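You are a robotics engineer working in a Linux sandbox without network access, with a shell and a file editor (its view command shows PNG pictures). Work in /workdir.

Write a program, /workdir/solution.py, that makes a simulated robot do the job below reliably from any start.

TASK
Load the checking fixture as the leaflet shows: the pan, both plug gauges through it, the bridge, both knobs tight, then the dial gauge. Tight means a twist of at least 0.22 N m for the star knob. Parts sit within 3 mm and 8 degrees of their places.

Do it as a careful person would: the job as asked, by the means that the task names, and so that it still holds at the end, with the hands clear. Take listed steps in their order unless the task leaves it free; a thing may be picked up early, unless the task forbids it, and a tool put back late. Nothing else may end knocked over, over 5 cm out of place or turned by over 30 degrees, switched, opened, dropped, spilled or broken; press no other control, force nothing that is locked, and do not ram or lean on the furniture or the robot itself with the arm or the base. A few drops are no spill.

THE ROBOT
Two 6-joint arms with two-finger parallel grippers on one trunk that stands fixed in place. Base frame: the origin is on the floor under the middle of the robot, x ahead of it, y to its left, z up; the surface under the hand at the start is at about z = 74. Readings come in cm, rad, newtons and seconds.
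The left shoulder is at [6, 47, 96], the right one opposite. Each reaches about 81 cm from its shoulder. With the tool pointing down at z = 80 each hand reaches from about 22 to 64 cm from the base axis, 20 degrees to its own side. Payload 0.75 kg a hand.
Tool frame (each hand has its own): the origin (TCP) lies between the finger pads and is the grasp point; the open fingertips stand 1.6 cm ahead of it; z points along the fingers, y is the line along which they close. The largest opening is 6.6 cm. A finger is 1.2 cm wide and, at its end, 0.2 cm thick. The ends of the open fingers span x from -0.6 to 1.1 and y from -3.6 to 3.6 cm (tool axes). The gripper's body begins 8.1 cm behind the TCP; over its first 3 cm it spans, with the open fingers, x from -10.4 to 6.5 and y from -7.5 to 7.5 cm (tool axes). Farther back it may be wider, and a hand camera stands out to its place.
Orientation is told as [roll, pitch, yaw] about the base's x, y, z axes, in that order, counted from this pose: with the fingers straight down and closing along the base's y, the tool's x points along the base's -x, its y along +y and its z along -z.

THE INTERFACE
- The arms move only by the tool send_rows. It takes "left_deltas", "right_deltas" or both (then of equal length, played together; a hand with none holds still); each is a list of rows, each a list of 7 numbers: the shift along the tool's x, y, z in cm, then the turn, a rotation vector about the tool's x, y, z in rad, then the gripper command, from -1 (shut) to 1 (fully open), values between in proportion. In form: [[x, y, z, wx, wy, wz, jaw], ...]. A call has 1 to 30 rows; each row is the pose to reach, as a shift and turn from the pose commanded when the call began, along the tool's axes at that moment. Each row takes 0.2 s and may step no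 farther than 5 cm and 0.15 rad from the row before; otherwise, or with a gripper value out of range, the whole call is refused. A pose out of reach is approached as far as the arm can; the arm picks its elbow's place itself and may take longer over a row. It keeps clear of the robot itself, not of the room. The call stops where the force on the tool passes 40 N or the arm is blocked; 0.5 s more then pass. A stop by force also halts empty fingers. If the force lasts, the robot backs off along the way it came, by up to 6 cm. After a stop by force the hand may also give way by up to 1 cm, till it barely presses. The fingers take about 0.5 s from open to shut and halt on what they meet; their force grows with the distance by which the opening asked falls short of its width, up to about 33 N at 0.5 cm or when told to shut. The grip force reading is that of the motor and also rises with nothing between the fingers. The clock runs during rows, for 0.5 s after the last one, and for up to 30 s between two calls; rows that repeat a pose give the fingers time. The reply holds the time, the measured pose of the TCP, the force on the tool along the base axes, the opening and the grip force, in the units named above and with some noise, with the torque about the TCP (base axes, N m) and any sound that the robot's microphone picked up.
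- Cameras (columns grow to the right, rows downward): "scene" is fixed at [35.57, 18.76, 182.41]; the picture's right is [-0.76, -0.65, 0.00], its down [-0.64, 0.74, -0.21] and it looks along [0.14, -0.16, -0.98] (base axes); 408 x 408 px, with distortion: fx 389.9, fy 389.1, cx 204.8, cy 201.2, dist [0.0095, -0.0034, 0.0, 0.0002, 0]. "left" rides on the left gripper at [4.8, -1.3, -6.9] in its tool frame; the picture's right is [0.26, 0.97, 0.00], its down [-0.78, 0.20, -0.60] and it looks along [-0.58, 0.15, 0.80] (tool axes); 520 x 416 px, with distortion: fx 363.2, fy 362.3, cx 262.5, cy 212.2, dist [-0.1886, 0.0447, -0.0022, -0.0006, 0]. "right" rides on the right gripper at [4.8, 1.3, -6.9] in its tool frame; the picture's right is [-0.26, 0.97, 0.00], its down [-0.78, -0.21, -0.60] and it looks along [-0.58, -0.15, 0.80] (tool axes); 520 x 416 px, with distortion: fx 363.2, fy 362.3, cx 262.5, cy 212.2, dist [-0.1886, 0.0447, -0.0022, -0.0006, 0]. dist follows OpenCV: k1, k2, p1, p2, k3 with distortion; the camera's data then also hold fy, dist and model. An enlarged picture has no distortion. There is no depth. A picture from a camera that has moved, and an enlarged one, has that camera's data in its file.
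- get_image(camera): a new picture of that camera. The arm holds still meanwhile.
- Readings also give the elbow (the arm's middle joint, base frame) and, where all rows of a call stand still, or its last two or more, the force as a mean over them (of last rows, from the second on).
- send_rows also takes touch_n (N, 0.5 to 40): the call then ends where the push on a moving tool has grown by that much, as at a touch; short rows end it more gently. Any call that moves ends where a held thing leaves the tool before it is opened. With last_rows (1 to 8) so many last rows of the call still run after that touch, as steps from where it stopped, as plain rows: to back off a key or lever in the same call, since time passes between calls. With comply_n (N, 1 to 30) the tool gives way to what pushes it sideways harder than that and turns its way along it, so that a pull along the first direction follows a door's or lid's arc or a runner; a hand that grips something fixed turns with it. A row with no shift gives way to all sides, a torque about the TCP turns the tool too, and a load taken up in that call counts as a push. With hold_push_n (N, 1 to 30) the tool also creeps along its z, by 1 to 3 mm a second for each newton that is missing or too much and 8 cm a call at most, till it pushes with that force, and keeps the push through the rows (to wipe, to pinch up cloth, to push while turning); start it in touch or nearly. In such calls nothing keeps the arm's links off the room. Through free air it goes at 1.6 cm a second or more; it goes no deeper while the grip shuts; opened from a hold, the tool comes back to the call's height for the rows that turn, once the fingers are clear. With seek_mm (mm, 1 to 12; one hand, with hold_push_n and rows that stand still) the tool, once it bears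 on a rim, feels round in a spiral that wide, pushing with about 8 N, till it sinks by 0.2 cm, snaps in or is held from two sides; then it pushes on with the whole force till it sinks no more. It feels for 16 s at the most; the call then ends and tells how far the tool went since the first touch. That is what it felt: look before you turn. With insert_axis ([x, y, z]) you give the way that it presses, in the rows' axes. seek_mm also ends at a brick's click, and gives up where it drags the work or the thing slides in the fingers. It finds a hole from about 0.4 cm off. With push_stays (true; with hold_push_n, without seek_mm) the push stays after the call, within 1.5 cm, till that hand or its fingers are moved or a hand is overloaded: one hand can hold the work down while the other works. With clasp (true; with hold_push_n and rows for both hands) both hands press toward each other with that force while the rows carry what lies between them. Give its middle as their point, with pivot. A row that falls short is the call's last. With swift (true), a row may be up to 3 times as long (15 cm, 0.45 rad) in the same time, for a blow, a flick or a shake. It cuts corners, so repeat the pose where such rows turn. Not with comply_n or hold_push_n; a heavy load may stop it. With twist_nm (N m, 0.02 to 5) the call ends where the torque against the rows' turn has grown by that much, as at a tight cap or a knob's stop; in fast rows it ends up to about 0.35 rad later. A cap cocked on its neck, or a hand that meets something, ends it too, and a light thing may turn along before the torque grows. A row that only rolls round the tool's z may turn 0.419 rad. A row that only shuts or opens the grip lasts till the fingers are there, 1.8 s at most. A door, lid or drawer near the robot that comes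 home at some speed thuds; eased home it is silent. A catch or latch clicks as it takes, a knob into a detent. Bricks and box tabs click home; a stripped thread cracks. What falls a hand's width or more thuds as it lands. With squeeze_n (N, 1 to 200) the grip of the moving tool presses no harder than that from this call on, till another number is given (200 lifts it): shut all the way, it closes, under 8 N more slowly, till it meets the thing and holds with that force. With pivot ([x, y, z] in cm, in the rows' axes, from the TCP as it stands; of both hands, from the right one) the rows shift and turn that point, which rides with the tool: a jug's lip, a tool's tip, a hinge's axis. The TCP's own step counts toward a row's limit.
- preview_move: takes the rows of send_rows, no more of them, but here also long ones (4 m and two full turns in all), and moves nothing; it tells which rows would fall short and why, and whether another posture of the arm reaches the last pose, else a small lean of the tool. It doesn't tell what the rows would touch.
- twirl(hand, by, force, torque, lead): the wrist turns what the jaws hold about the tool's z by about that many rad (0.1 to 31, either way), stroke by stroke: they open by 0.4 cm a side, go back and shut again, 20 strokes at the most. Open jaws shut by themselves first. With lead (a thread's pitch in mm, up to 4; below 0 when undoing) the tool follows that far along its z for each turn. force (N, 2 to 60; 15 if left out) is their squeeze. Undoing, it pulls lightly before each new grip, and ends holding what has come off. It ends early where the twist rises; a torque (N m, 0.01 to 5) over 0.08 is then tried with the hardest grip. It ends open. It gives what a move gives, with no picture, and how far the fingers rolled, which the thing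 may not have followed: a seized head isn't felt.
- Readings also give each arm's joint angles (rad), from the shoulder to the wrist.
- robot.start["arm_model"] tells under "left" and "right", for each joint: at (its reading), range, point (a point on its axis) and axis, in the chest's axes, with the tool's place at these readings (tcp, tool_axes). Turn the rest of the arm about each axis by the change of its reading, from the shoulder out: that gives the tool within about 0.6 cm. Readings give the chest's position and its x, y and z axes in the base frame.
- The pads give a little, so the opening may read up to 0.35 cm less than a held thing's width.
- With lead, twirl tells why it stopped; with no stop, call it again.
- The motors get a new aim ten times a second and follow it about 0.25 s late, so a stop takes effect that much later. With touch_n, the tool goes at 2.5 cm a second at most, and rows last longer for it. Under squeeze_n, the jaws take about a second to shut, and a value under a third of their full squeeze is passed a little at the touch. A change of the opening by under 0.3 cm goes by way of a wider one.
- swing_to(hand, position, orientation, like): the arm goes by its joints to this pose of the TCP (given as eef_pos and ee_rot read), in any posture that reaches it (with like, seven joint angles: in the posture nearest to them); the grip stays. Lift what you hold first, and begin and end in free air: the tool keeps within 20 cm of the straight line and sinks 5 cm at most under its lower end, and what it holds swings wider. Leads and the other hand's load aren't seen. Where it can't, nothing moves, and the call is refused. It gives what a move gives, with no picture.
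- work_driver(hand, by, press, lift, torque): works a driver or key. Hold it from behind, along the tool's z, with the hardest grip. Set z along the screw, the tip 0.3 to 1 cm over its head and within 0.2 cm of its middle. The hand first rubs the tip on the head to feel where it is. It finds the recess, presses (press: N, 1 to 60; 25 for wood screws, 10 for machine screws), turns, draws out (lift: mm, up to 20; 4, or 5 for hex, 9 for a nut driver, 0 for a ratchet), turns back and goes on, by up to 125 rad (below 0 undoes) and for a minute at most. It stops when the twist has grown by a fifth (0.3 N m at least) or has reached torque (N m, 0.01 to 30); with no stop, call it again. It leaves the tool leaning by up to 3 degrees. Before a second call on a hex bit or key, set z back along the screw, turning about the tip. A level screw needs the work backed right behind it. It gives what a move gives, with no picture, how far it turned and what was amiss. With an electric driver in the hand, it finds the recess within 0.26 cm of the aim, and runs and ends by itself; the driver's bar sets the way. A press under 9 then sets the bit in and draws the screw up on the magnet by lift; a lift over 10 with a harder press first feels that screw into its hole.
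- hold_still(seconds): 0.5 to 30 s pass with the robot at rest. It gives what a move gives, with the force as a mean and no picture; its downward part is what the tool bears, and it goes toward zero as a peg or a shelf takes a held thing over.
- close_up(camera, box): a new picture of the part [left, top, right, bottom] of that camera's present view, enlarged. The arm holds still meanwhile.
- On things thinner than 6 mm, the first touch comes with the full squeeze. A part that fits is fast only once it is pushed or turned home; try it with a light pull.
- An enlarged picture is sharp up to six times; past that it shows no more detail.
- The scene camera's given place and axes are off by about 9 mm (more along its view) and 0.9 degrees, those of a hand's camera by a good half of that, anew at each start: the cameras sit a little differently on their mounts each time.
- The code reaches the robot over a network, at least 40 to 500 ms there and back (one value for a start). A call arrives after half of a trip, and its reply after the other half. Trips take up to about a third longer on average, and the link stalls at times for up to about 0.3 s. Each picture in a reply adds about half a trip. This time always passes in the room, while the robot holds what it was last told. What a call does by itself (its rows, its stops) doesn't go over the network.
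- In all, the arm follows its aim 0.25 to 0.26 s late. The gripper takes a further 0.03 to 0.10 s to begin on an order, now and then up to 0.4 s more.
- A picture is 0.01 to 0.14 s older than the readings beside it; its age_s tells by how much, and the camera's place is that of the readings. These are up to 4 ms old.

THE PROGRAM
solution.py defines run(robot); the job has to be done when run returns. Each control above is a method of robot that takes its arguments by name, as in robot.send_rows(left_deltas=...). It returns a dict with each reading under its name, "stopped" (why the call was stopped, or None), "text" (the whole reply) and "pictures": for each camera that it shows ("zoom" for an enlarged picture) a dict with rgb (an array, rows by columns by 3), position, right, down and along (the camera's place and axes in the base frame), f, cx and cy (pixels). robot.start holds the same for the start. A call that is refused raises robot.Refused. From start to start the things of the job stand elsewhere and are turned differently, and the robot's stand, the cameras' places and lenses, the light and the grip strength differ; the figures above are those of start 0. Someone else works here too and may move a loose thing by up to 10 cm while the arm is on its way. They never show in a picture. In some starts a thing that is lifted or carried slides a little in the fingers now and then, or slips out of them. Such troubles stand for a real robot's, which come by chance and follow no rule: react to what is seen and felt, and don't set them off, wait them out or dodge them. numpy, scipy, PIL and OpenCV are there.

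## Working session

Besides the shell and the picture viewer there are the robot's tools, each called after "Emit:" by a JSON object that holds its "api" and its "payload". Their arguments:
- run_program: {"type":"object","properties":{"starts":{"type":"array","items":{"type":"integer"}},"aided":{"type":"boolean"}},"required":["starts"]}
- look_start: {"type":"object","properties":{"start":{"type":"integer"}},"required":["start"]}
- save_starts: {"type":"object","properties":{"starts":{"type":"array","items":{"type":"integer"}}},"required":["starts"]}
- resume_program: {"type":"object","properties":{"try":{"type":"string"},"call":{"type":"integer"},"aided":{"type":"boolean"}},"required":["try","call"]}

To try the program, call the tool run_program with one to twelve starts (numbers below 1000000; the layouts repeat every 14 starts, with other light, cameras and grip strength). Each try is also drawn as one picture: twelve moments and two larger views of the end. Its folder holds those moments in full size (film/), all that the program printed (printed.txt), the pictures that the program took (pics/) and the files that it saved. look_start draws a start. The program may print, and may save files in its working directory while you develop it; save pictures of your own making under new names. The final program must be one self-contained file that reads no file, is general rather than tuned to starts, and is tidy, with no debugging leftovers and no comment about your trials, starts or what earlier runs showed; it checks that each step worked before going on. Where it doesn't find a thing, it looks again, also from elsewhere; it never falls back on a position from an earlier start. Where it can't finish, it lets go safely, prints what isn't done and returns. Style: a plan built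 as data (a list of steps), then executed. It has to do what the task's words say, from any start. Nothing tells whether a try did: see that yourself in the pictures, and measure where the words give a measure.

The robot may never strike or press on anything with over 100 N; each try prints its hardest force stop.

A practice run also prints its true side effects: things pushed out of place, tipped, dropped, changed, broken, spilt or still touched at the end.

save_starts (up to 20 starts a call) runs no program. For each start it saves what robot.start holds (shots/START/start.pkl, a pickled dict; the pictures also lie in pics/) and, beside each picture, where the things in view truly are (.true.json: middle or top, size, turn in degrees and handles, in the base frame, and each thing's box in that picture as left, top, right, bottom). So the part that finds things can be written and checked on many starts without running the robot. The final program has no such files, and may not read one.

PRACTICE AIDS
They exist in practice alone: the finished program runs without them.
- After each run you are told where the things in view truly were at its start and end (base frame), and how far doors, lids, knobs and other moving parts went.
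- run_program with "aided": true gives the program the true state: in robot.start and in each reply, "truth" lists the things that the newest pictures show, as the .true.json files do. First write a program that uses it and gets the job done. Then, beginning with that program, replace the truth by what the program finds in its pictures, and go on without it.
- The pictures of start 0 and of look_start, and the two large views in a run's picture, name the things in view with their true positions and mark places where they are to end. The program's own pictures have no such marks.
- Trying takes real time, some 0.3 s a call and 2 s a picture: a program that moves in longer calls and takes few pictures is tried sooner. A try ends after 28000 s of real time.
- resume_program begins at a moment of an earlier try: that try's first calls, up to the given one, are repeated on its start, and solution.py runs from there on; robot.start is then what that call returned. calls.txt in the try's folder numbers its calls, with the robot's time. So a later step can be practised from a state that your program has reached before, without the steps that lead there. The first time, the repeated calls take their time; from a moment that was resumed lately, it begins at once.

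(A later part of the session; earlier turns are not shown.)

```bash
cd /workdir && awk -F'[][ ]' '$2>=305 && $2<=410' runs/035_start244/log.txt | grep -v "settle\|trim" | cut -c1-190 | head -70; cat src/i_work.py
```

```text
[310 552s] located square [54.31 -4.14 78.4 ] tilt 0.3 in fixture [ 2.81 -4.49  2.2 ] moved [-0.02 -0.17 -0.13] score 0.48
[310 552s] sits square plug True [0.15 0.11 0.19]
[311 555s] CHECKPOINT put the square plug gauge through the pan
[311 555s] STEP lay the bridge over the studs
[311 555s] route bridge 1.2 l@s0(59,34) lean36 a36 o1.8 c0.2 > l@0(52,1) lean36 a36 o1.8 c1.0
[319 577s] inspect left bridge [59.15 35.16 74.6 ] tilt 0.0 moved [0.12 0.01 0.02] low 0.01 score 0.53
[319 577s] route bridge 1.2 l@s0(59,34) lean36 a36 o1.8 c0.2 > l@0(52,1) lean36 a36 o1.8 c1.0
[329 596s]   ! send_rows stopped in row 8 (left hand): the held thing left the tool; the commanded pose is now the measured one []
[329 596s] PRINT Trying again: the left arm was stopped on its way
[332 598s] find bridge bridge [59.8  34.89 74.59] tilt 0.0
[332 598s] route bridge 1.2 l@s0(60,34) lean36 a36 o1.8 c0.2 > l@0(52,1) lean36 a36 o1.8 c1.0
[340 611s] inspect left bridge [59.92 34.76 74.6 ] tilt 0.0 moved [ 0.13 -0.13  0.02] low 0.02 score 0.50
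[340 611s] route bridge 1.2 l@s0(60,34) lean36 a36 o1.8 c0.2 > l@0(52,1) lean36 a36 o1.8 c1.0
[349 630s]   ! send_rows stopped in row 8 (left hand): the held thing left the tool; the commanded pose is now the measured one []
[349 630s] PRINT Trying again: the left arm was stopped on its way
[352 632s] find bridge bridge [59.8  34.75 74.59] tilt 0.0
[352 632s] route bridge 1.2 l@s0(60,34) lean36 a36 o1.8 c0.2 > l@0(52,1) lean36 a36 o1.8 c1.0
[360 646s] inspect left bridge [59.89 34.64 74.6 ] tilt 0.0 moved [ 0.1  -0.11  0.02] low 0.02 score 0.51
[360 646s] route bridge 1.2 l@s0(60,34) lean36 a36 o1.8 c0.2 > l@0(52,1) lean36 a36 o1.8 c1.0
[373 667s] gauge S bridge [59.78 34.57 78.29] tilt 0.3 score 0.64 change [ 1.38 -0.19 -0.15]mm [ 0.34  0.66 -0.3 ]deg
[373 667s] picked bridge width 2.59 of 2.6
[373 667s] route bridge 1.4 l@0(52,1) lean35 a35 o1.8 c1.4
[374 671s]   ! send_rows stopped in row 10 (left hand): the held thing left the tool; the commanded pose is now the measured one []
[374 671s] PRINT Trying again: the left arm was stopped on its way
[378 672s] find bridge NONE
[382 684s] find bridge bridge [59.89 34.28 74.59] tilt 0.0
[382 684s] route bridge 1.2 l@s0(60,34) lean36 a36 o1.8 c0.2 > l@0(52,1) lean36 a36 o1.8 c1.0
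[388 699s] inspect left bridge [60.02 34.23 74.6 ] tilt 0.0 moved [ 0.13 -0.05  0.02] low 0.01 score 0.66
[388 699s] route bridge 1.2 l@s0(60,33) lean36 a36 o1.8 c0.2 > l@0(52,1) lean36 a36 o1.8 c1.0
[400 719s] gauge S bridge [59.89 34.21 78.97] tilt 0.5 score 0.64 change [ 0.81 -0.18 -0.6 ]mm [-0.71  0.43 -0.43]deg
[400 719s] picked bridge width 2.59 of 2.6
[400 719s] route bridge 1.3 l@0(51,1) lean35 a35 o1.8 c1.3
[408 743s] gauge W bridge [51.44  0.57 87.25] tilt 0.8 score 0.26 change REJECTED
[408 743s] route bridge 0.8 l@0(51,1) lean35 a35 o1.8 c0.8


# ---------------------------------------------------------------- picking and placing
# the ways that a part may have swung in the fingers
SWINGS = [0 * EY] + [side * turn for turn in (0.08 * EX, 0.3 * EY, 0.6 * EY, EY) for side in SIDES]


def top_of(body):
    return apply(body.pose, body.shape.points)[:, 2].max()


def laid_flat(body):
    return pose(frame(EZ, body.pose[:3, 1]), [*body.middle[:2], TABLE])


class Handler(Cell):
    """Picks parts up and puts them where they belong."""

    def forget(self, part, why):
        self.things.remove(part)
        raise Trouble(f"the {part.kind.name} {why}")

    def close_looks(self, arm, part, toward=None):
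        """Views of a part from two sides."""
        other, size, views = self.other(arm), part.shape.radius, []
        if room_between([part], other.bodies(), 18.0) < 18.0:
            self.park(other)
        arm.opening = OPEN
        distances = 0.6 * size + np.array([18, 24])
        for _ in range(2):
            if self.go_and_see(arm, part, distances, (40, 55, 70, 85), [v.eye for v in views], toward):
                views.append(self.look(arm, part.middle, 2 * size + 7))
        return views

    def inspect(self, arm, part, toward=None):
        """Settles where a part lies, from close looks."""
        views = self.close_looks(arm, part, toward)
        if not views:
            self.forget(part, "is out of the hands' sight")
        scene, anchor = self.besides(part), part.kind.cues[0][1]
        spot = apply(part.pose, anchor)
        found = [(refine(part, views, scene, level_ground=part.kind.flat), part.local)]
        for propped, order in product((False, True) if part.kind.flat else (False,), (views, views[::-1])):
            if not part.kind.flat or best_of(found)[0] < LIKELY:
                found.append(search(part.kind, order, scene, order[0].project(spot), anchor, propped))
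        score, part.local = best_of(found)
        if part.kind.flat and room_between([part], scene, 0.6) < 0.6:
            found.append((refine(part, views, scene, levels=(2.2, 7)) - 0.06, part.local))
            score, part.local = best_of(found)
        elif part.kind.flat:
            part.local = laid_flat(part)
            score = refine(part, views, scene, levels=(2.2, 7), level_ground=True)
        if score < SEEN:
            self.false_leads.append((part.kind, spot))
            self.forget(part, "isn't where it was")

    def rise(self, arm, by):
        arm.glide(arm.column(arm.tool.pose, PAD, np.linspace(0, by, 6)[1:]), 0.3)

    def check_unmoved(self, arm, part):
        """A last look before the fingers go down."""
        scene = self.besides(part)
        for camera in (arm, None):
            view, twin = self.look(camera, part.middle, 2 * part.shape.radius + 6), Thing(part.kind, part.pose)
            score = refine(twin, [view], scene, levels=(3, 7))
            if score > SEEN - 0.05 and np.linalg.norm(twin.middle - part.middle) < (0.4 if camera else 1.0):
                return
        self.rise(arm, 6.0)
        self.forget(part, "has moved")

    def take_hold(self, arm, part, goal, width, opening):
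        """Lowers the open fingers round a part, and shuts them."""
        clear = top_of(part) - apply(goal, PAD)[2] + 3.2
        arm.opening = min(opening, OPEN)
        self.travel(arm, arm.solve(shifted(goal, EZ * clear), PAD, arm.joints(goal)))
        arm.glide(arm.column(goal, PAD, [clear, clear - 1.2]), 0.25)
        arm.rest()
        self.check_unmoved(arm, part)
        arm.glide(arm.column(goal, PAD, np.linspace(clear - 1.6, 0.9, 4)), 0.15)
        arm.glide(arm.column(goal, PAD, [0.5, 0.1]), 0.08)
        above = arm.settle(goal, PAD)
        if above < 0.5:
            arm.set_jaws(0.0)
        if above >= 0.5 or arm.width < EMPTY or abs(arm.width + 0.1 - width) > 0.6:
            arm.set_jaws(opening)
            self.rise(arm, clear)
            self.failed_grips.append(goal)
            raise Trouble(f"the fingers didn't get hold of the {part.kind.name}")

    def pick(self, route, choice):
        arm, part = self.arms[choice[1]], route.part
        self.take_hold(arm, part, route.tool(choice), route.widths[choice[3]], route.openings[choice])
        closing, ideal = arm.tool.pose[:3, 1], part.pose @ route.hold(choice)
        part.local = turned(part.local, np.cross(ideal[:3, 1], closing), apply(ideal, PAD))
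        part.local = shifted(part.local, closing * (closing @ (apply(arm.tool.pose, PAD) - apply(ideal, PAD))))
        part.attach(arm.grip)
        arm.held = part
        try:
            self.draw_out(arm)
        except Trouble:
            if arm.width >= EMPTY:
                self.failed_grips.append(route.tool(choice))
                self.release(arm, route.openings[choice])
            raise
        self.gauge_grip(arm, None)

    def draw_out(self, arm):
        """Lifts what the hand has just gripped; from under an overhang it is first drawn out at a slant."""
        def lifts(way):
            return np.array([pose(p=way * far) for far in np.linspace(0.6, 3.6, 6)])

        def freedom(way):
            snags = sum(room_between([Body(b.shape, lift @ b.pose) for b in movers], walls, 0.0) for lift in lifts(way))
            strain = min(arm.strain(lifts(way) @ arm.tool.pose).max(), 20)
            return snags + 0.4 * (way[2] == 1) + 0.2 * way[2] - 0.1 * strain
        movers, walls = [arm.held] + fingers_of(arm.tool, arm.width), self.besides(arm.held)
        way = max((turn[:3, 2] for turn in attitudes((0, 20, 40, 60), 12)), key=freedom)
        if way[2] < 1:
            arm.glide(arm.joints(lifts(way) @ arm.tool.pose), 0.12)
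        self.rise(arm, 4.5)

    def gauge_grip(self, arm, watcher):
        """Finds how the held part truly sits, seen by its own hand and by a watcher (None: from overhead).

        Tells whether it was made out."""
        part, scene = arm.held, self.things
        arm.rest()
        if arm.width < EMPTY:
            raise Trouble(f"the {part.kind.name} has slipped out")
        reckoned = arm.tool.local
        views = [self.look(arm), self.look(watcher, part.middle - EZ, 2 * part.shape.radius + 6)]
        free = {views[1].camera: CAMERA_DOUBT, arm.tool: (0.05, 0.05, 0.05, 0.002, 0.002, 0.002)}
        ground = [(v, self.fixture) for v in views + [self.look(watcher, self.fixture.middle, 30.0)]] if watcher else []
        if ground:
            fit(ground, scene, free, (8, 4))
        tried = []
        for levels, doubt, turn in [((5,), 0.1, 0 * EY)] + [((1, 2.2, 5), 1.0, turn) for turn in SWINGS]:
            arm.grip.local = pose(rot(turn), PAD)
            for level in levels:
                fit([(v.at_grain(part.kind.grain * level, part.middle), part) for v in views], scene,
                    {arm.grip: doubt * np.array([0.5, 0.1, 0.5, 0.1, 0.3, 0.1])}, (5, 3))
            shift, swing = gap(arm.grip.local, pose(p=PAD))
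            tried.append((agreement(views, part, scene) - min(0.1 * shift + 0.4 * swing, 0.1), arm.grip.local))
            if len(tried) > 1 and best_of(tried)[0] > LIKELY:
                break
        arm.grip.local = best_of(tried)[1]
        fit(ground + [(v, part) for v in views], scene, free | {arm.grip: (0.1, 0.1, 0.1, 0.02, 0.02, 0.02)}, (4, 3))
        made_out = agreement(views, part, scene) > SEEN + min(0.3 * gap(arm.grip.local, np.eye(4))[1], 0.1)
        if made_out:
            part.attach(None)
        arm.tool.local, arm.grip.local = reckoned, pose(p=PAD)
        part.attach(arm.grip)
        return made_out

    def press_down(self, arm, goal, point, entry, lever):
        """Lowers a held part step by step, feeling round where it bears on something too soon.

        Returns how far above its goal it comes to rest."""
        def height():
            return (apply(arm.tool.pose, point) - apply(goal, point))[2]
        start, lowest, stalls, extra = arm.q, height(), 0, np.zeros(6)
        while lowest > -0.15 and stalls < (2 if lowest < 0.2 else 18 if entry else 4):
            radius = 0.05 * np.sqrt(max(stalls - 2, 0))
            spiral = radius * np.array([np.cos(1.2 * stalls), np.sin(1.2 * stalls), np.sin(0.8 * stalls)])
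            aim = shifted(goal, [*spiral[:2], np.clip(height() - 0.3 * (stalls == 0), 0, entry)])
            q = arm.solve(turned(aim, EZ * spiral[2] / max(lever, 2), apply(aim, point)), point, lever=lever)
            extra = np.clip(0.7 * extra + 0.5 * (q - arm.q), -0.012, 0.012) * arm.WRIST * (stalls > 0)
            q[:3] = start[0], arm.raised(arm.q, -min(0.22 + 0.12 * stalls, 0.55))[1], start[2]
            if not arm.urge(q + extra, arm.SHOULDER + 0.6 * arm.WRIST):
                break
            stalls, lowest = (0, height()) if height() < lowest - 0.1 else (stalls + 1, lowest)
        return height()

    def release(self, arm, opening):
        part = arm.held
        arm.rest()
        part.attach(None)
        arm.held = None
        arm.set_jaws(opening)
        self.rise(arm, top_of(part) - apply(arm.tool.pose, PAD)[2] + 3.2)

    def post_watcher(self, arm, eyes):
        """Sets the other hand to watch a held part from the side, if it can, but not from where these eyes are."""
        other, across = self.other(arm), unit(np.cross(arm.tool.pose[:3, 1], EZ))
        eyes = eyes + [arm.held.middle + side * across + 0.3 * EZ for side in SIDES]
        try:
            return other if self.go_and_see(other, arm.held, (30, 38, 46), (18, 30, 45), eyes, room=8.0) else None
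        except Trouble:
            return None

    def bring(self, arm, seat, aside):
        """Carries the held part over its next place, and makes sure of how it sits in the hand.

        Returns the part's pose there, whether that is its seat, how far the jaws may open there, and who watches."""
        part, handling, last, eyes = arm.held, HANDLING[arm.held.kind], None, []
        for _ in range(6):
            route = Route(self, part, seat, aside or len(eyes) > 2)
            choice = route.first()
            if choice is None:
                raise Trouble(f"there is no way on with the {part.kind.name} as it is held")
            final, goal = choice[0] == 0, route.tool(choice)
            target, entry = goal @ inv(arm.tool.pose) @ part.pose, handling.entry * final
            if last is not None and gap(target, last)[0] < 1.0 and gap(target, last)[1] < 0.6:
                return target, final, route.openings[choice], watcher
            hover = entry + 2.6 + 0.2 * part.shape.radius
            self.travel(arm, arm.solve(shifted(goal, EZ * hover), PAD, arm.joints(shifted(goal, EZ * entry))))
            watcher = self.post_watcher(arm, eyes) if final else None
            last = target
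            if not self.gauge_grip(arm, watcher) and final:
                last, eyes = None, eyes + [self.other(arm).camera.pose[:3, 3]]
        raise Trouble(f"the {part.kind.name} doesn't stay put in the hand")

    def put(self, arm, seat, aside):
        """Puts the held part into its seat, or down for another grip. Tells whether it went to the seat."""
        part, handling = arm.held, HANDLING[arm.held.kind]
        target, final, opening, watcher = self.bring(arm, seat, aside)
        entry, lever, free = handling.entry * final, handling.lever, True

        def at_entry():
            inside = inv(arm.tool.pose) @ part.pose
            return shifted(target, EZ * entry) @ inv(inside), inside[:3, 3]

        def askew():
            goal, point = at_entry()
            off = rotvec(arm.tool_at(arm.solve(goal, point, lever=lever))[:3, :3] @ goal[:3, :3].T)
            return np.linalg.norm(off * [1, 1, lever > 1])

        for turn in range(6):
            if free:
                goal, point = at_entry()
                if askew() > 0.012:
                    arm.glide([arm.solve(shifted(goal, EZ * 2.4), point, arm.joints(goal))], 0.3)
                arm.glide(arm.column(goal, point, [2.0, 1.0], lever), 0.15)
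                if final and self.gauge_grip(arm, watcher) and askew() > 0.05 + 0.03 * turn:
                    continue
                arm.trim(*at_entry(), 0.12 if final else 0.3, lever)
            goal, point = at_entry()
            above = self.press_down(arm, shifted(goal, -EZ * entry), point, entry, lever)
            if above < 0.42 * entry or not final:
                self.release(arm, opening)
                if final:
                    self.locate(part, target, [arm, None] + [watcher] * bool(watcher))
                return final
            self.rise(arm, entry + 2.0 - above)
            self.gauge_grip(arm, watcher)
            free = part.lowest > target[2, 3] + entry
        if free:
            self.put(arm, seat, aside=True)
        else:
            self.release(arm, opening)
        raise Trouble(f"the {part.kind.name} won't go in")

    def locate(self, part, target, cameras):
        """Finds a part anew near its target: with the cameras as they stand, else by going closer."""
        scene = self.besides(part)
        views = self.anchor([self.look(camera, part.middle, 2 * part.shape.radius + 7) for camera in cameras])
        found = [(refine(part, views, scene, levels=(2.2, 4, 7)) - 0.08, part.local)]
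        part.local = target
        found.append((refine(part, views, scene, levels=(7,), doubt=0.05), part.local))
        score, part.local = best_of(found)
        if score < SEEN:
            self.inspect(self.nearest_arm(part.middle), part)

    # parts that can't be picked up where they lie
    def slides(self, part, turns, offsets, holds):
        """How a part could slide so that one of its holds comes into the open and nearer to an arm, best first.

        Each slide is a way, how far beside the part's middle it is pushed, and a length."""
        def slid(way, offset, length):
            spread = part.shape.radius / 2
            rate = length / (spread ** 2 + offset ** 2)
            swung = turned(part.pose, -EZ * rate * offset, part.middle)
            return Body(part.shape, shifted(swung, way * rate * spread ** 2 + 0.3 * EZ))

        def ease(body):
            points = apply(body.pose, holds)
            free = np.min([b.shape.distance(apply(inv(b.pose), points + EZ * up)) - up / 2
                           for b in walls for up in (0, 9)], 0)
            far = np.min([np.linalg.norm((points - arm.shoulder)[:, :2], axis=1) for arm in self.arms], 0)
            return (np.minimum(free, 4.5) - 0.4 * np.maximum(far - 54, 0)).max()
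        lying, walls, found = slid(EX, 0, 0), self.besides(part), []
        tight, here = room_between([lying], walls, 0.3) - 0.2, ease(lying)
        for way, offset in product(unit(turns[:, :3, 0] * [1, 1, 0]), offsets):
            for length in np.arange(2, 10 + part.shape.radius * (offset == 0), 2):
                body = slid(way, offset, length)
                if room_between([body], walls, 0.3) < tight:
                    break
                found.append((ease(body) - here - 0.08 * length, way, offset, length))
        return [move for gain, *move in sorted(found, key=lambda p: -p[0]) if gain > 0.3]

    def free_line(self, arm, lines, costs, opening, part):
        """The easiest of the lines of tool poses that begin clear of a part and keep the hand off all else."""
        costs, walls = costs + arm.strain(lines).max(1), self.besides(part)
        for i in np.argsort(costs)[:min(np.isfinite(costs).sum(), 40)]:
            hands = [fingers_of(Body(None, tool), opening) + arm.bulk(Body(None, tool)) for tool in lines[i]]
            if (room_between(hands[0], [part, Body(BENCH)], 0.15) >= 0.15
                    and all(room_between(hand, walls, 0.15) >= 0.15 for hand in hands)):
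                return lines[i]
        return None

    def drag(self, part):
        """Slides a part over the bench, held wherever it can be. Tells whether there was a way to."""
        handling = HANDLING[part.kind]
        grips, widths, costs = (np.array(column) for column in zip(*handling.drags))
        tools, opening = (part.pose @ handling.alike[:, None] @ grips).reshape(-1, 4, 4), widths[0] + 1.2
        fits = [room_between(fingers_of(Body(None, tool), opening), self.obstacles(), 0.15) >= 0.15 for tool in tools]
        tools, costs = tools[fits, None], np.tile(costs, len(handling.alike))[fits]
        slides = self.slides(part, part.pose @ spins(36), [0], [part.shape.centre])
        for (way, _, length), arm in product(slides, self.arms):
            steps = np.array([pose(p=way * s) for s in np.linspace(0, length, 8)])
            line = self.free_line(arm, steps @ tools, costs, opening, part)
            if line is not None:
                self.take_hold(arm, part, line[0], widths[0], opening)
                part.attach(arm.grip)
                arm.held = part
                try:
                    arm.glide(arm.joints(steps[1:] @ shifted(arm.tool.pose, 0.2 * EZ)), 0.12)
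                finally:
                    self.release(arm, opening)
                    part.local = laid_flat(part)
                return True
        return False

    def shove(self, part):
        """Pushes a part over the bench with shut fingers. Tells whether there was a way to."""
        tips = np.array([0.3, 0, 1.6])
        hands = np.array([s @ grip_at(0 * EZ, EY, lean) @ pose(p=PAD - tips)
                          for s in spins(24) for lean in range(-56, 57, 8)])
        offsets = part.shape.radius * np.array([0, 0.4, -0.4, 0.8, -0.8] if part.kind.flat else [0])
        holds = [part.shape.centre] + [apply(grip, PAD) for grip, _, _ in HANDLING[part.kind].drags[::20]]
        slides = self.slides(part, part.pose @ spins(4) if part.kind.flat else spins(36), offsets, holds)
        for (way, offset, length), height, arm in product(slides, (part.lowest + 0.7, top_of(part) - 0.9), self.arms):
            through = part.middle + offset * np.cross(EZ, way)
            behind = 30 - cast([part], through - 30 * way, way[None])[0][0]
            if not np.isfinite(behind):
                continue
            touch = (through - way * behind) * [1, 1, 0] + EZ * height
            steps = np.array([[pose(p=touch + way * s) for s in np.linspace(-run_up, min(length, 10) - 0.4, 6)]
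                              for run_up in (1.2, 2.2)])
            lines = (steps @ hands[:, None, None]).reshape(-1, 6, 4, 4)
            line = self.free_line(arm, lines, hands[:, 2, 2].repeat(2), 0.0, part)
            if line is not None:
                arm.opening = 0.0
                self.travel(arm, arm.solve(shifted(line[0], 7 * EZ), tips, arm.joints(line[0])))
                self.check_unmoved(arm, part)
                arm.glide(arm.column(line[0], tips, [5, 3, 1.5, 0.3]), 0.15)
                arm.settle(line[0], tips)
                self.things.remove(part)
                arm.glide(arm.joints(line), 0.1)
                self.rise(arm, 7.0)
                return True
        return False
```

View /workdir/runs/035_start243/dbg/0157_FAILcheck_unmoved.jpg

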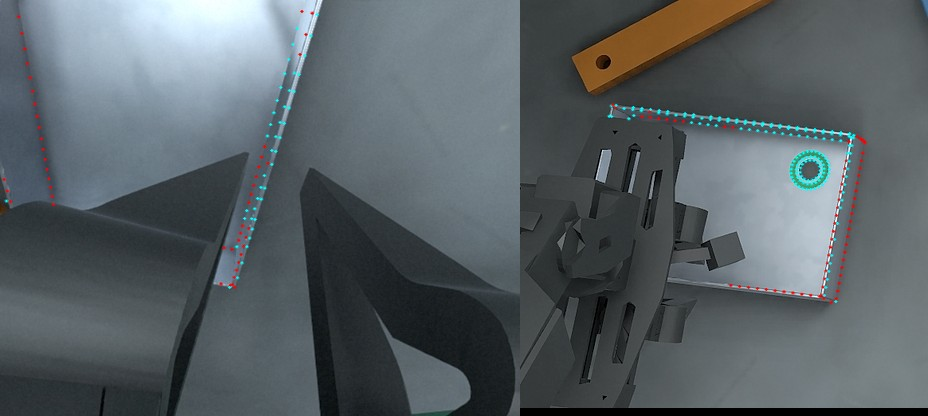

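```bash
cd /workdir && cat src/d_vision.py src/e_find.py; cat dev/off.py
```

```text
# ---------------------------------------------------------------- fitting models to pictures
# Paint as (log red/green, log blue/green): its hue, the spread of that, and its least strength.
PAINT = {"blue": ((-0.39, 0.31), 0.45, 0.26), "green": ((-0.66, -0.4), 0.45, 0.22),
         "yellow": ((0.17, -1.0), 0.3, 0.45), "orange": ((0.62, -0.95), 0.3, 0.62),
         "wood": ((0.24, -0.36), 0.4, 0.18), "brass": ((0.28, -1.0), 0.5, 0.2)}
DARKNESS = np.array([{"hole": 2, "black": 1, "finger": 1, "white": -1, "rim": -1}.get(m, 0) for m in MATERIALS])


def step_up(x, at, width):
    return 0.5 + 0.5 * np.tanh((x - at) / width)


class View:
    """An undistorted picture, the body of the camera that took it, and the arms' bodies as they then stood."""

    def __init__(self, rgb, f, centre, camera, tint=(0.0, 0.0), arms=()):
        self.rgb, self.f, self.centre = rgb, f, np.array(centre, float)
        self.camera, self.tint, self.arms = camera, tint, list(arms)
        self.size = np.array(rgb.shape[1::-1])
        self.smooth = cv2.GaussianBlur(rgb.astype(np.float32), (0, 0), 0.8)
        log = np.log(self.smooth + 10)
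        self.light = np.log(self.smooth.mean(2) + 10)
        self.chroma = np.dstack([log[..., 0] - log[..., 1], log[..., 2] - log[..., 1]]) - np.float32(tint)
        strength = np.hypot(self.chroma[..., 0], self.chroma[..., 1])
        hue = np.arctan2(self.chroma[..., 1], self.chroma[..., 0])
        self.like = np.ones((len(MATERIALS),) + hue.shape, np.float32)
        for name, ((u, v), spread, least) in PAINT.items():
            off = np.abs(wrap(hue - float(np.arctan2(v, u))))
            self.like[MAT[name]] = step_up(strength, least, least / 3) * step_up(-off, -spread, spread / 3)
        self.smaller = {}

    def shrunk(self, by):
        if by == 1:
            return self
        if by not in self.smaller:
            w, h = self.size // by
            rgb = cv2.resize(self.rgb[:h * by, :w * by], (w, h), interpolation=cv2.INTER_AREA)
            self.smaller[by] = View(rgb, self.f / by, (self.centre + 0.5) / by - 0.5, self.camera, self.tint, self.arms)
        return self.smaller[by]

    def scale(self, point):
        """Pixels to the cm at a point."""
        return self.f / np.linalg.norm(point - self.eye)

    def at_grain(self, grain, point):
        return self.shrunk(max(1, round(self.scale(point) / grain)))

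    def pixels(self):
        return np.stack(np.meshgrid(np.arange(self.size[0]), np.arange(self.size[1])), -1)

    @property
    def eye(self):
        return self.camera.pose[:3, 3]

    def project(self, pts):
        p = apply(inv(self.camera.pose), pts)
        return self.centre + self.f * p[..., :2] / np.maximum(p[..., 2:], 1e-3)

    def rays(self, uv):
        d = (np.asarray(uv, float) - self.centre) / self.f
        return unit(np.concatenate([d, np.ones_like(d[..., :1])], -1)) @ self.camera.pose[:3, :3].T

    def on_level(self, uv, z):
        d = self.rays(uv)
        return self.eye + d * ((z - self.eye[2]) / d[..., 2:])

    def inside(self, uv, margin=0):
        return ((uv >= margin) & (uv <= self.size - 1 - margin)).all(-1)

    def border(self, a, b, mat_a, mat_b):
        """How well (0 to 1) pixels a and b look like two sides of a border between these materials."""
        def index(uv):
            uv = np.rint(uv).astype(np.int32)
            return np.clip(uv[..., 1], 0, self.size[1] - 1) * self.size[0] + np.clip(uv[..., 0], 0, self.size[0] - 1)
        a, b = index(a), index(b)
        light, chroma, like = self.light.ravel(), self.chroma.view(np.complex64).ravel(), self.like.ravel()
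        mat_a, mat_b = mat_a[:, None], mat_b[:, None]
        lighter = light[a] - light[b]
        contrast = lighter ** 2 + np.abs(chroma[a] - chroma[b]) ** 2
        score = contrast / (contrast + 0.03)
        order = np.sign(DARKNESS[mat_b] - DARKNESS[mat_a]).astype(np.float32)
        score *= np.clip(1 + 6 * order * lighter, 0.1, 1)
        for own, other, mat, beside in ((a, b, mat_a, mat_b), (b, a, mat_b, mat_a)):
            score *= 0.15 + 0.85 * like[mat * light.size + own]
            exclusive = (mat >= MAT["blue"]) & (beside != MAT["hole"]) & (beside != MAT["any"])
            exclusive &= (mat != MAT["wood"]) | (beside != MAT["steel"])
            score *= 1 - np.float32(0.6) * exclusive * like[mat * light.size + other]
        return score


class Edges:
    """The borders between materials that a body should show in a view."""

    def __init__(self, view, body, scene, side=2.0):
        t, eye = body.pose, view.eye
        local, tangents = body.shape.outline(apply(inv(t), eye))
        pts = apply(t, local)
        uv = view.project(pts)
        keep = view.inside(uv, 3)
        local, pts, uv = local[keep], pts[keep], uv[keep]
        along = unit(view.project(pts + 0.01 * tangents[keep] @ t[:3, :3].T) - uv)
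        normal = along[:, ::-1] * [1, -1]
        bodies = [body] + [b for b in scene + view.arms if b is not body]
        rays = view.rays(np.vstack([uv, uv - side * normal, uv + side * normal,
                                    uv - 0.1 * normal, uv + 0.1 * normal]))
        depth, material, _ = (x.reshape(5, -1) for x in cast(bodies, eye, rays))
        keep = (depth[0] > np.linalg.norm(pts - eye, axis=1) - 0.04) & (material[1] != material[2])
        keep &= ((material[3:] == material[1:3]) | (material[3:] == MAT["rim"])).all(0)
        keep &= (DARKNESS[material[1]] != 1) | (DARKNESS[material[2]] != 1)
        keep = np.nonzero(keep)[0]
        cells = np.floor(uv[keep] / max(1.0, 0.8 * body.shape.step * view.scale(body.middle))) @ [1, 4096]
        keep = keep[np.sort(np.unique(cells, return_index=True)[1])]
        self.view, self.body, self.side = view, body, side
        self.local, self.uv, self.normal = local[keep], uv[keep], normal[keep]
        self.mat_a, self.mat_b = material[1, keep], material[2, keep]

    def scores(self, shifts, pick=slice(None)):
        """Border scores of the points, moved by shifts (pixels)."""
        uv, d = self.uv[pick, None] + shifts, self.side * self.normal[pick, None]
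        return self.view.border(uv - d, uv + d, self.mat_a[pick], self.mat_b[pick])

    def search(self, reach):
        """Finds the likeliest three borders along each point's normal."""
        s = np.arange(-reach - 2, reach + 3)
        shifts = s[None, :, None] * self.normal[:, None]
        along = (self.normal[:, ::-1] * [1, -1])[:, None]
        colour = sum(cv2.remap(self.view.smooth, (self.uv[:, None] + shifts + k * along).astype(np.float32), None,
                               cv2.INTER_LINEAR, borderMode=cv2.BORDER_REPLICATE) for k in (-1.5, 0, 1.5))
        slope = np.linalg.norm(colour[:, 2:] - colour[:, :-2], axis=2)
        before, here, after = slope[:, :-2], slope[:, 1:-1], slope[:, 2:]
        score = self.scores(shifts[:, 2:-2]) * ((here >= before) & (here > after))
        place = s[2:-2] + np.clip(0.5 * (after - before) / (2 * here - before - after + 1e-6), -0.5, 0.5)
        best = np.argsort(-score, axis=1)[:, :3]
        self.score, self.place = np.take_along_axis(score, best, 1), np.take_along_axis(place, best, 1)

    def match(self, spread):
        """Offset (pixels) to the best border near each point as things now stand, and its weight."""
        pts = apply(self.body.pose, self.local)
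        off = self.place - ((self.view.project(pts) - self.uv) * self.normal).sum(1)[:, None]
        self.noise = np.hypot(0.5, 0.012 * self.view.f / np.linalg.norm(pts - self.view.eye, axis=1))
        weight = self.score / (1 + (off / np.maximum(spread, 2.5 * self.noise)[:, None]) ** 2) ** 2
        best = weight.argmax(1)[:, None]
        return pts, np.take_along_axis(off, best, 1)[:, 0], np.take_along_axis(weight, best, 1)[:, 0]


def agreement(views, body, scene):
    """Share of a body's expected borders that the views show, in the direction where they show least."""
    shown, expected = np.zeros((2, 2)), 4 * np.eye(2)
    for view in views:
        edges = Edges(view, body, scene)
        if len(edges.uv):
            edges.search(4)
            shown += edges.normal.T @ (edges.normal * edges.match(2.0)[2][:, None])
            expected += edges.normal.T @ edges.normal
    return float(np.linalg.eigvals(np.linalg.solve(expected, shown)).real.min())


def slide(view, bodies, scene, reach, most=250):
    """The shift in the picture (up to reach pixels) that suits the bodies' borders best, and its score."""
    shifts = np.mgrid[-reach:reach + 1, -reach:reach + 1].reshape(2, -1).T
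    sets = [Edges(view, body, scene, 1.3) for body in bodies]
    count = sum(len(e.uv) for e in sets)
    if count < 6:
        return np.zeros(2), 0.0
    score = np.vstack([e.scores(shifts[None], slice(None, None, 1 + count // most)) for e in sets]).mean(0)
    return shifts[score.argmax()].astype(float), float(score.max())


def fit(pairs, scene, free, reaches=(10, 5, 3)):
    """Moves the free bodies until the (view, body) pairs agree with the pictures.

    free maps a body to how far it may be off: three shifts and three turns along its own axes.
    Returns what the pictures alone tell about those numbers (an information matrix)."""
    slot = {body: 6 * i for i, body in enumerate(free)}
    origin = {body: body.local.copy() for body in free}
    stiffness = 1 / np.concatenate([np.asarray(s, float) for s in free.values()]) ** 2
    told = np.zeros((len(stiffness),) * 2)
    for reach in reaches:
        sets = [e for e in (Edges(view, body, scene) for view, body in pairs) if len(e.uv)]
        for edges in sets:
            edges.search(reach)
        for spread in reach * np.array([1.0, 0.7, 0.5, 0.35, 0.3]):
            told, pull = np.zeros_like(told), np.zeros(len(told))
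            for edges in sets:
                pts, off, weight = edges.match(spread)
                cam = edges.view.camera.pose
                p = apply(inv(cam), pts)
                g = np.column_stack([edges.normal, -(edges.normal * p[:, :2]).sum(1) / p[:, 2]])
                g = (g * edges.view.f / p[:, 2:]) @ cam[:3, :3].T
                jac = np.zeros((len(pts), len(told)))
                for sign, line in ((1, edges.body.lineage()), (-1, edges.view.camera.lineage())):
                    for body in line:
                        if body in slot:
                            t = body.pose
                            rows = np.hstack([g @ t[:3, :3], np.cross(pts - t[:3, 3], g) @ t[:3, :3]])
                            jac[:, slot[body]:slot[body] + 6] += sign * rows
                weight = weight ** 1.5 / (2 * edges.noise) ** 2
                told += jac.T @ (jac * weight[:, None])
                pull += jac.T @ (off * weight)
            moved = np.concatenate([twist(inv(origin[body]) @ body.local) for body in free])
            step = np.linalg.solve(told + np.diag(stiffness), pull - stiffness * moved)
            for body, i in slot.items():
                body.local = body.local @ pose(rot(step[i + 3:i + 6]), step[i:i + 3])
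    return told


# ---------------------------------------------------------------- finding things
SEEN, SURE = 0.3, 0.52      # agreement that counts as a sighting, and as one past doubt
LIKELY = (SEEN + SURE) / 2
# the ways that a flat part may lean where it is propped on something
LEANS = [np.eye(4)] + [pose(rot(turn * side)) for turn in (0.25 * EX, 0.45 * EY) for side in SIDES]


class Thing(Body):
    def __init__(self, kind, local=None):
        super().__init__(kind.shape, local)
        self.kind = kind


def best_of(scored):
    return max(scored, key=lambda entry: entry[0])


def overlaps(body, others, depth):
    """Whether a body reaches deeper than that into others, or through a thin wall of theirs."""
    spokes = apply(body.pose, body.shape.points[::3]) - body.middle
    through = cast(others, body.middle, unit(spokes))[0] < np.linalg.norm(spokes, axis=1) - 3 * depth
    return through.mean() > 0.05 or room_between([body], others, 0.0) < -depth


def sink(body, eye, supports, floor):
    """Moves a body along the line of sight to its lowest place above a floor that is clear of the supports."""
    way = unit(body.middle - eye)
    body.local = shifted(body.local, way * (floor - body.lowest) / way[2])
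    for _ in range(45):
        if not overlaps(body, supports, 0.1):
            break
        body.local = shifted(body.local, way * 0.2 / way[2])


def judge(thing, views, scene):
    """How well a thing agrees with views, once it is put right if it was mixed up end for end or hole for hole."""
    fitted = thing.local
    found = [(agreement(views, thing, scene), fitted)]
    for mixup in thing.kind.mixups:
        thing.local = fitted @ mixup
        found.append((agreement(views, thing, scene) - 0.02, thing.local))
    score, thing.local = best_of(found)
    return score


def refine(thing, views, scene, levels=(1, 2.2, 7), level_ground=False, doubt=1.0, ranging=False):
    """Fits a thing to views from coarse to fine and tells how well it then agrees with them.

    One view alone leaves its distance as it is, unless ranging has that told by its size.
    Less doubt holds it nearer to where it was thought to be."""
    cameras = {v.camera: v.camera.local for v in views if len(views) > 1}
    for level in levels:
        middle = thing.middle
        if level_ground:
            handle, slack = Body(None, pose(p=middle)), (3, 3, 1e-3, 1e-4, 1e-4, 0.2)
        else:
            handle = Body(None, pose(frame(middle - views[0].eye, EX + 0.3 * EY), middle))
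            slack = (1, 1, 1 if len(views) > 1 or ranging else 0.05, 0.3, 0.3, 0.3)
        thing.attach(handle)
        slack = np.multiply(slack, doubt)
        free = {handle: slack} | dict.fromkeys(cameras, (0.03, 0.03, 0.03, 0.001, 0.001, 0.001))
        fit([(v.at_grain(thing.kind.grain * level, middle), thing) for v in views], scene,
            free if level == levels[-1] else {handle: slack}, (5, 3))
        thing.attach(None)
    score = judge(thing, views, scene)
    for camera, local in cameras.items():
        camera.local = local
    return score


def search(kind, views, scene, uv, anchor, propped=False):
    """The score and the likeliest pose of a thing whose anchor point shows near a pixel of the first view.

    A flat thing is taken to lie on the table, unless it is to be propped on others."""
    view, thing, on_table = views[0], Thing(kind), kind.flat and not propped
    coarse, ray = view.at_grain(kind.grain, view.on_level(uv, TABLE)), view.rays([uv])
    supports = [b for b in scene if b.kind.flat and b.kind is not LEAFLET and not on_table]
    ground = max(TABLE, view.eye[2] + ray[0, 2] * cast(supports, view.eye, ray)[0][0]) + propped
    tried = []
    for attitude in [turn @ lean for turn in kind.tries for lean in LEANS] if propped else kind.tries:
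        thing.local = attitude
        arm = apply(attitude, anchor)
        spot = view.on_level(uv, ground + arm[2] - thing.lowest)
        thing.local = shifted(attitude, spot - arm)
        shift, score = slide(coarse, [thing], [], int(np.ceil(kind.leeway * coarse.scale(spot))), 120)
        tried.append((score, shifted(attitude, coarse.on_level(coarse.project(spot) + shift, spot[2]) - arm)))
    fitted, floors = [], [TABLE] + [ground - 1] * int(ground > TABLE + 5)
    for (_, thing.local), floor in product(sorted(tried, key=lambda t: -t[0])[:12], floors):
        sink(thing, view.eye, supports, floor)
        score = refine(thing, views, scene, level_ground=on_table, ranging=propped)
        if len(views) == 1 and not (propped and thing.lowest > TABLE):
            sink(thing, view.eye, supports, floor)
            score = agreement(views, thing, scene)
        fitted.append((score, thing.local))
        if len(fitted) >= 4 * len(floors) and not 0.15 < best_of(fitted)[0] < SURE:
            break
    return best_of(fitted)


def is_new(thing, view, scene):
    """Whether a sighting is of a thing of its own, and not of a known one or of a piece of one that looks like it."""
    rays = unit(apply(thing.pose, 0.8 * thing.shape.points + 0.2 * thing.shape.centre) - view.eye)
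    own, behind = cast([thing], view.eye, rays)[1], cast(scene, view.eye, rays)[1]
    alike = (own == behind) & (own != MAT["steel"]) & (own != MAT["table"])
    return alike.mean() < 0.35 and room_between([thing], [b for b in scene if b.kind is not LEAFLET], 0.0) > -0.6


def register(view, place, leeway):
    """Fits a view's camera, and within a leeway the fixture's place.

    Returns their agreement, the fixture and the camera's pose."""
    camera, given, found = view.camera, view.camera.local, []
    coarse = view.at_grain(FIXTURE.grain, place[:3, 3])
    (u, v), _ = slide(coarse, [Thing(FIXTURE, place)], [], 8)
    for levels in ((1, 2, 4, 20), (2, 4, 20), (4, 20)):
        fixture, camera.local = Thing(FIXTURE, place), given @ pose(rot(np.array([v, -u, 0]) / coarse.f))
        free = {camera: (1, 1, 2, 0.016, 0.016, 0.016), fixture: (leeway, leeway, 1e-3, 1e-4, 1e-4, leeway / 15)}
        for level in levels:
            fit([(view.at_grain(FIXTURE.grain * level, fixture.middle), fixture)], [], free, (4, 3, 3))
        found.append((judge(fixture, [view], []), fixture, camera.pose))
    camera.local = given
    return best_of(found)


def cue_map(view, cue):
    """How much each pixel looks like a cue: a paint, print on paper, or anything odd on a plain ground."""
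    if cue in PAINT:
        return view.like[MAT[cue]]
    edges = np.hypot(cv2.Sobel(view.light, -1, 1, 0), cv2.Sobel(view.light, -1, 0, 1)) / 4
    edges = np.clip(edges - 2 * np.median(edges), 0, 0.3) / 0.3
    width = int(5 * view.scale(view.on_level(view.size / 2, TABLE))) | 1
    ground = cv2.morphologyEx(cv2.GaussianBlur(view.light, (0, 0), 2), cv2.MORPH_CLOSE, np.ones((width, width)))
    if cue == "print":
        return edges * step_up(ground, np.median(view.light) + 0.2, 0.1) * (np.abs(view.chroma).max(2) < 0.25)
    return (edges + np.clip(ground - view.light - 0.15, 0, 0.6) / 0.6) / 2


def unexplained(view, scene, cue):
    """Where a view may show a loose thing: over the table, and not where known bodies account for the cue."""
    small, scene = view.at_grain(3.0, view.on_level(view.size / 2, TABLE)), scene + view.arms
    uv = small.pixels()
    rays = small.rays(uv)
    _, material, which = (x.reshape(uv.shape[:2]) for x in cast(scene, small.eye, rays.reshape(-1, 3)))
    ground = np.array([getattr(b, "kind", None) in (FIXTURE, RACK, PAN, BRIDGE) for b in scene] + [True])
    blocked = ~ground[which] | ndimage.maximum_filter(which >= len(scene) - len(view.arms), 9)
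    if cue in PAINT:
        blocked |= material == MAT[cue]
    else:
        key = material + 20 * which
        blocked |= (DARKNESS[material] > 0) | (ndimage.maximum_filter(key, 2) != ndimage.minimum_filter(key, 2))
    blocked = ndimage.maximum_filter(blocked, 3)
    x, y, _ = np.moveaxis(small.on_level(uv, TABLE), -1, 0)
    middle = next((b.pose[1, 3] for b in scene if getattr(b, "kind", None) is FIXTURE), 0.0)
    blocked |= (rays[..., 2] > -0.2) | (np.abs(y - middle) > BENCH_HALF - 4)
    blocked |= (x < 15) | (x > (140 if cue == "print" else 85))
    return cv2.resize(np.float32(~blocked), tuple(int(n) for n in view.size))


def clues(view, scene, cue, size, most):
    """The pixels where a cue is strongest, best first."""
    radius = size * view.scale(view.on_level(view.size / 2, TABLE))
    by = max(1, int(radius / 3))
    strength = np.float32(cue_map(view, cue) * unexplained(view, scene, cue))
    strength = cv2.GaussianBlur(cv2.blur(strength, (by, by))[by // 2::by, by // 2::by], (0, 0), radius / by,
                                borderType=cv2.BORDER_CONSTANT)
    v, u = np.nonzero((strength == ndimage.maximum_filter(strength, 7)) & (strength > 0.03))
    order = np.argsort(-strength[v, u])[:most]
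    return np.column_stack([u, v])[order] * by + by // 2
import sys; sys.path.insert(0,'/workdir/dev')
from util import *

for f in sorted(glob.glob('/workdir/src/*.py'))+['/workdir/dev/hook.py']: exec(compile(open(f).read(),f,'exec'))
_src=open('/workdir/dev/shapefit.py').read()
exec(_src[_src.index('from scipy.spatial import cKD'):].replace('def overlay','def overlay2'))
class _S: n=0; t=0
SPY=_S(); LOGF=sys.stdout
def ld(p): return U(open('/workdir/runs/'+p,'rb')).load()
```

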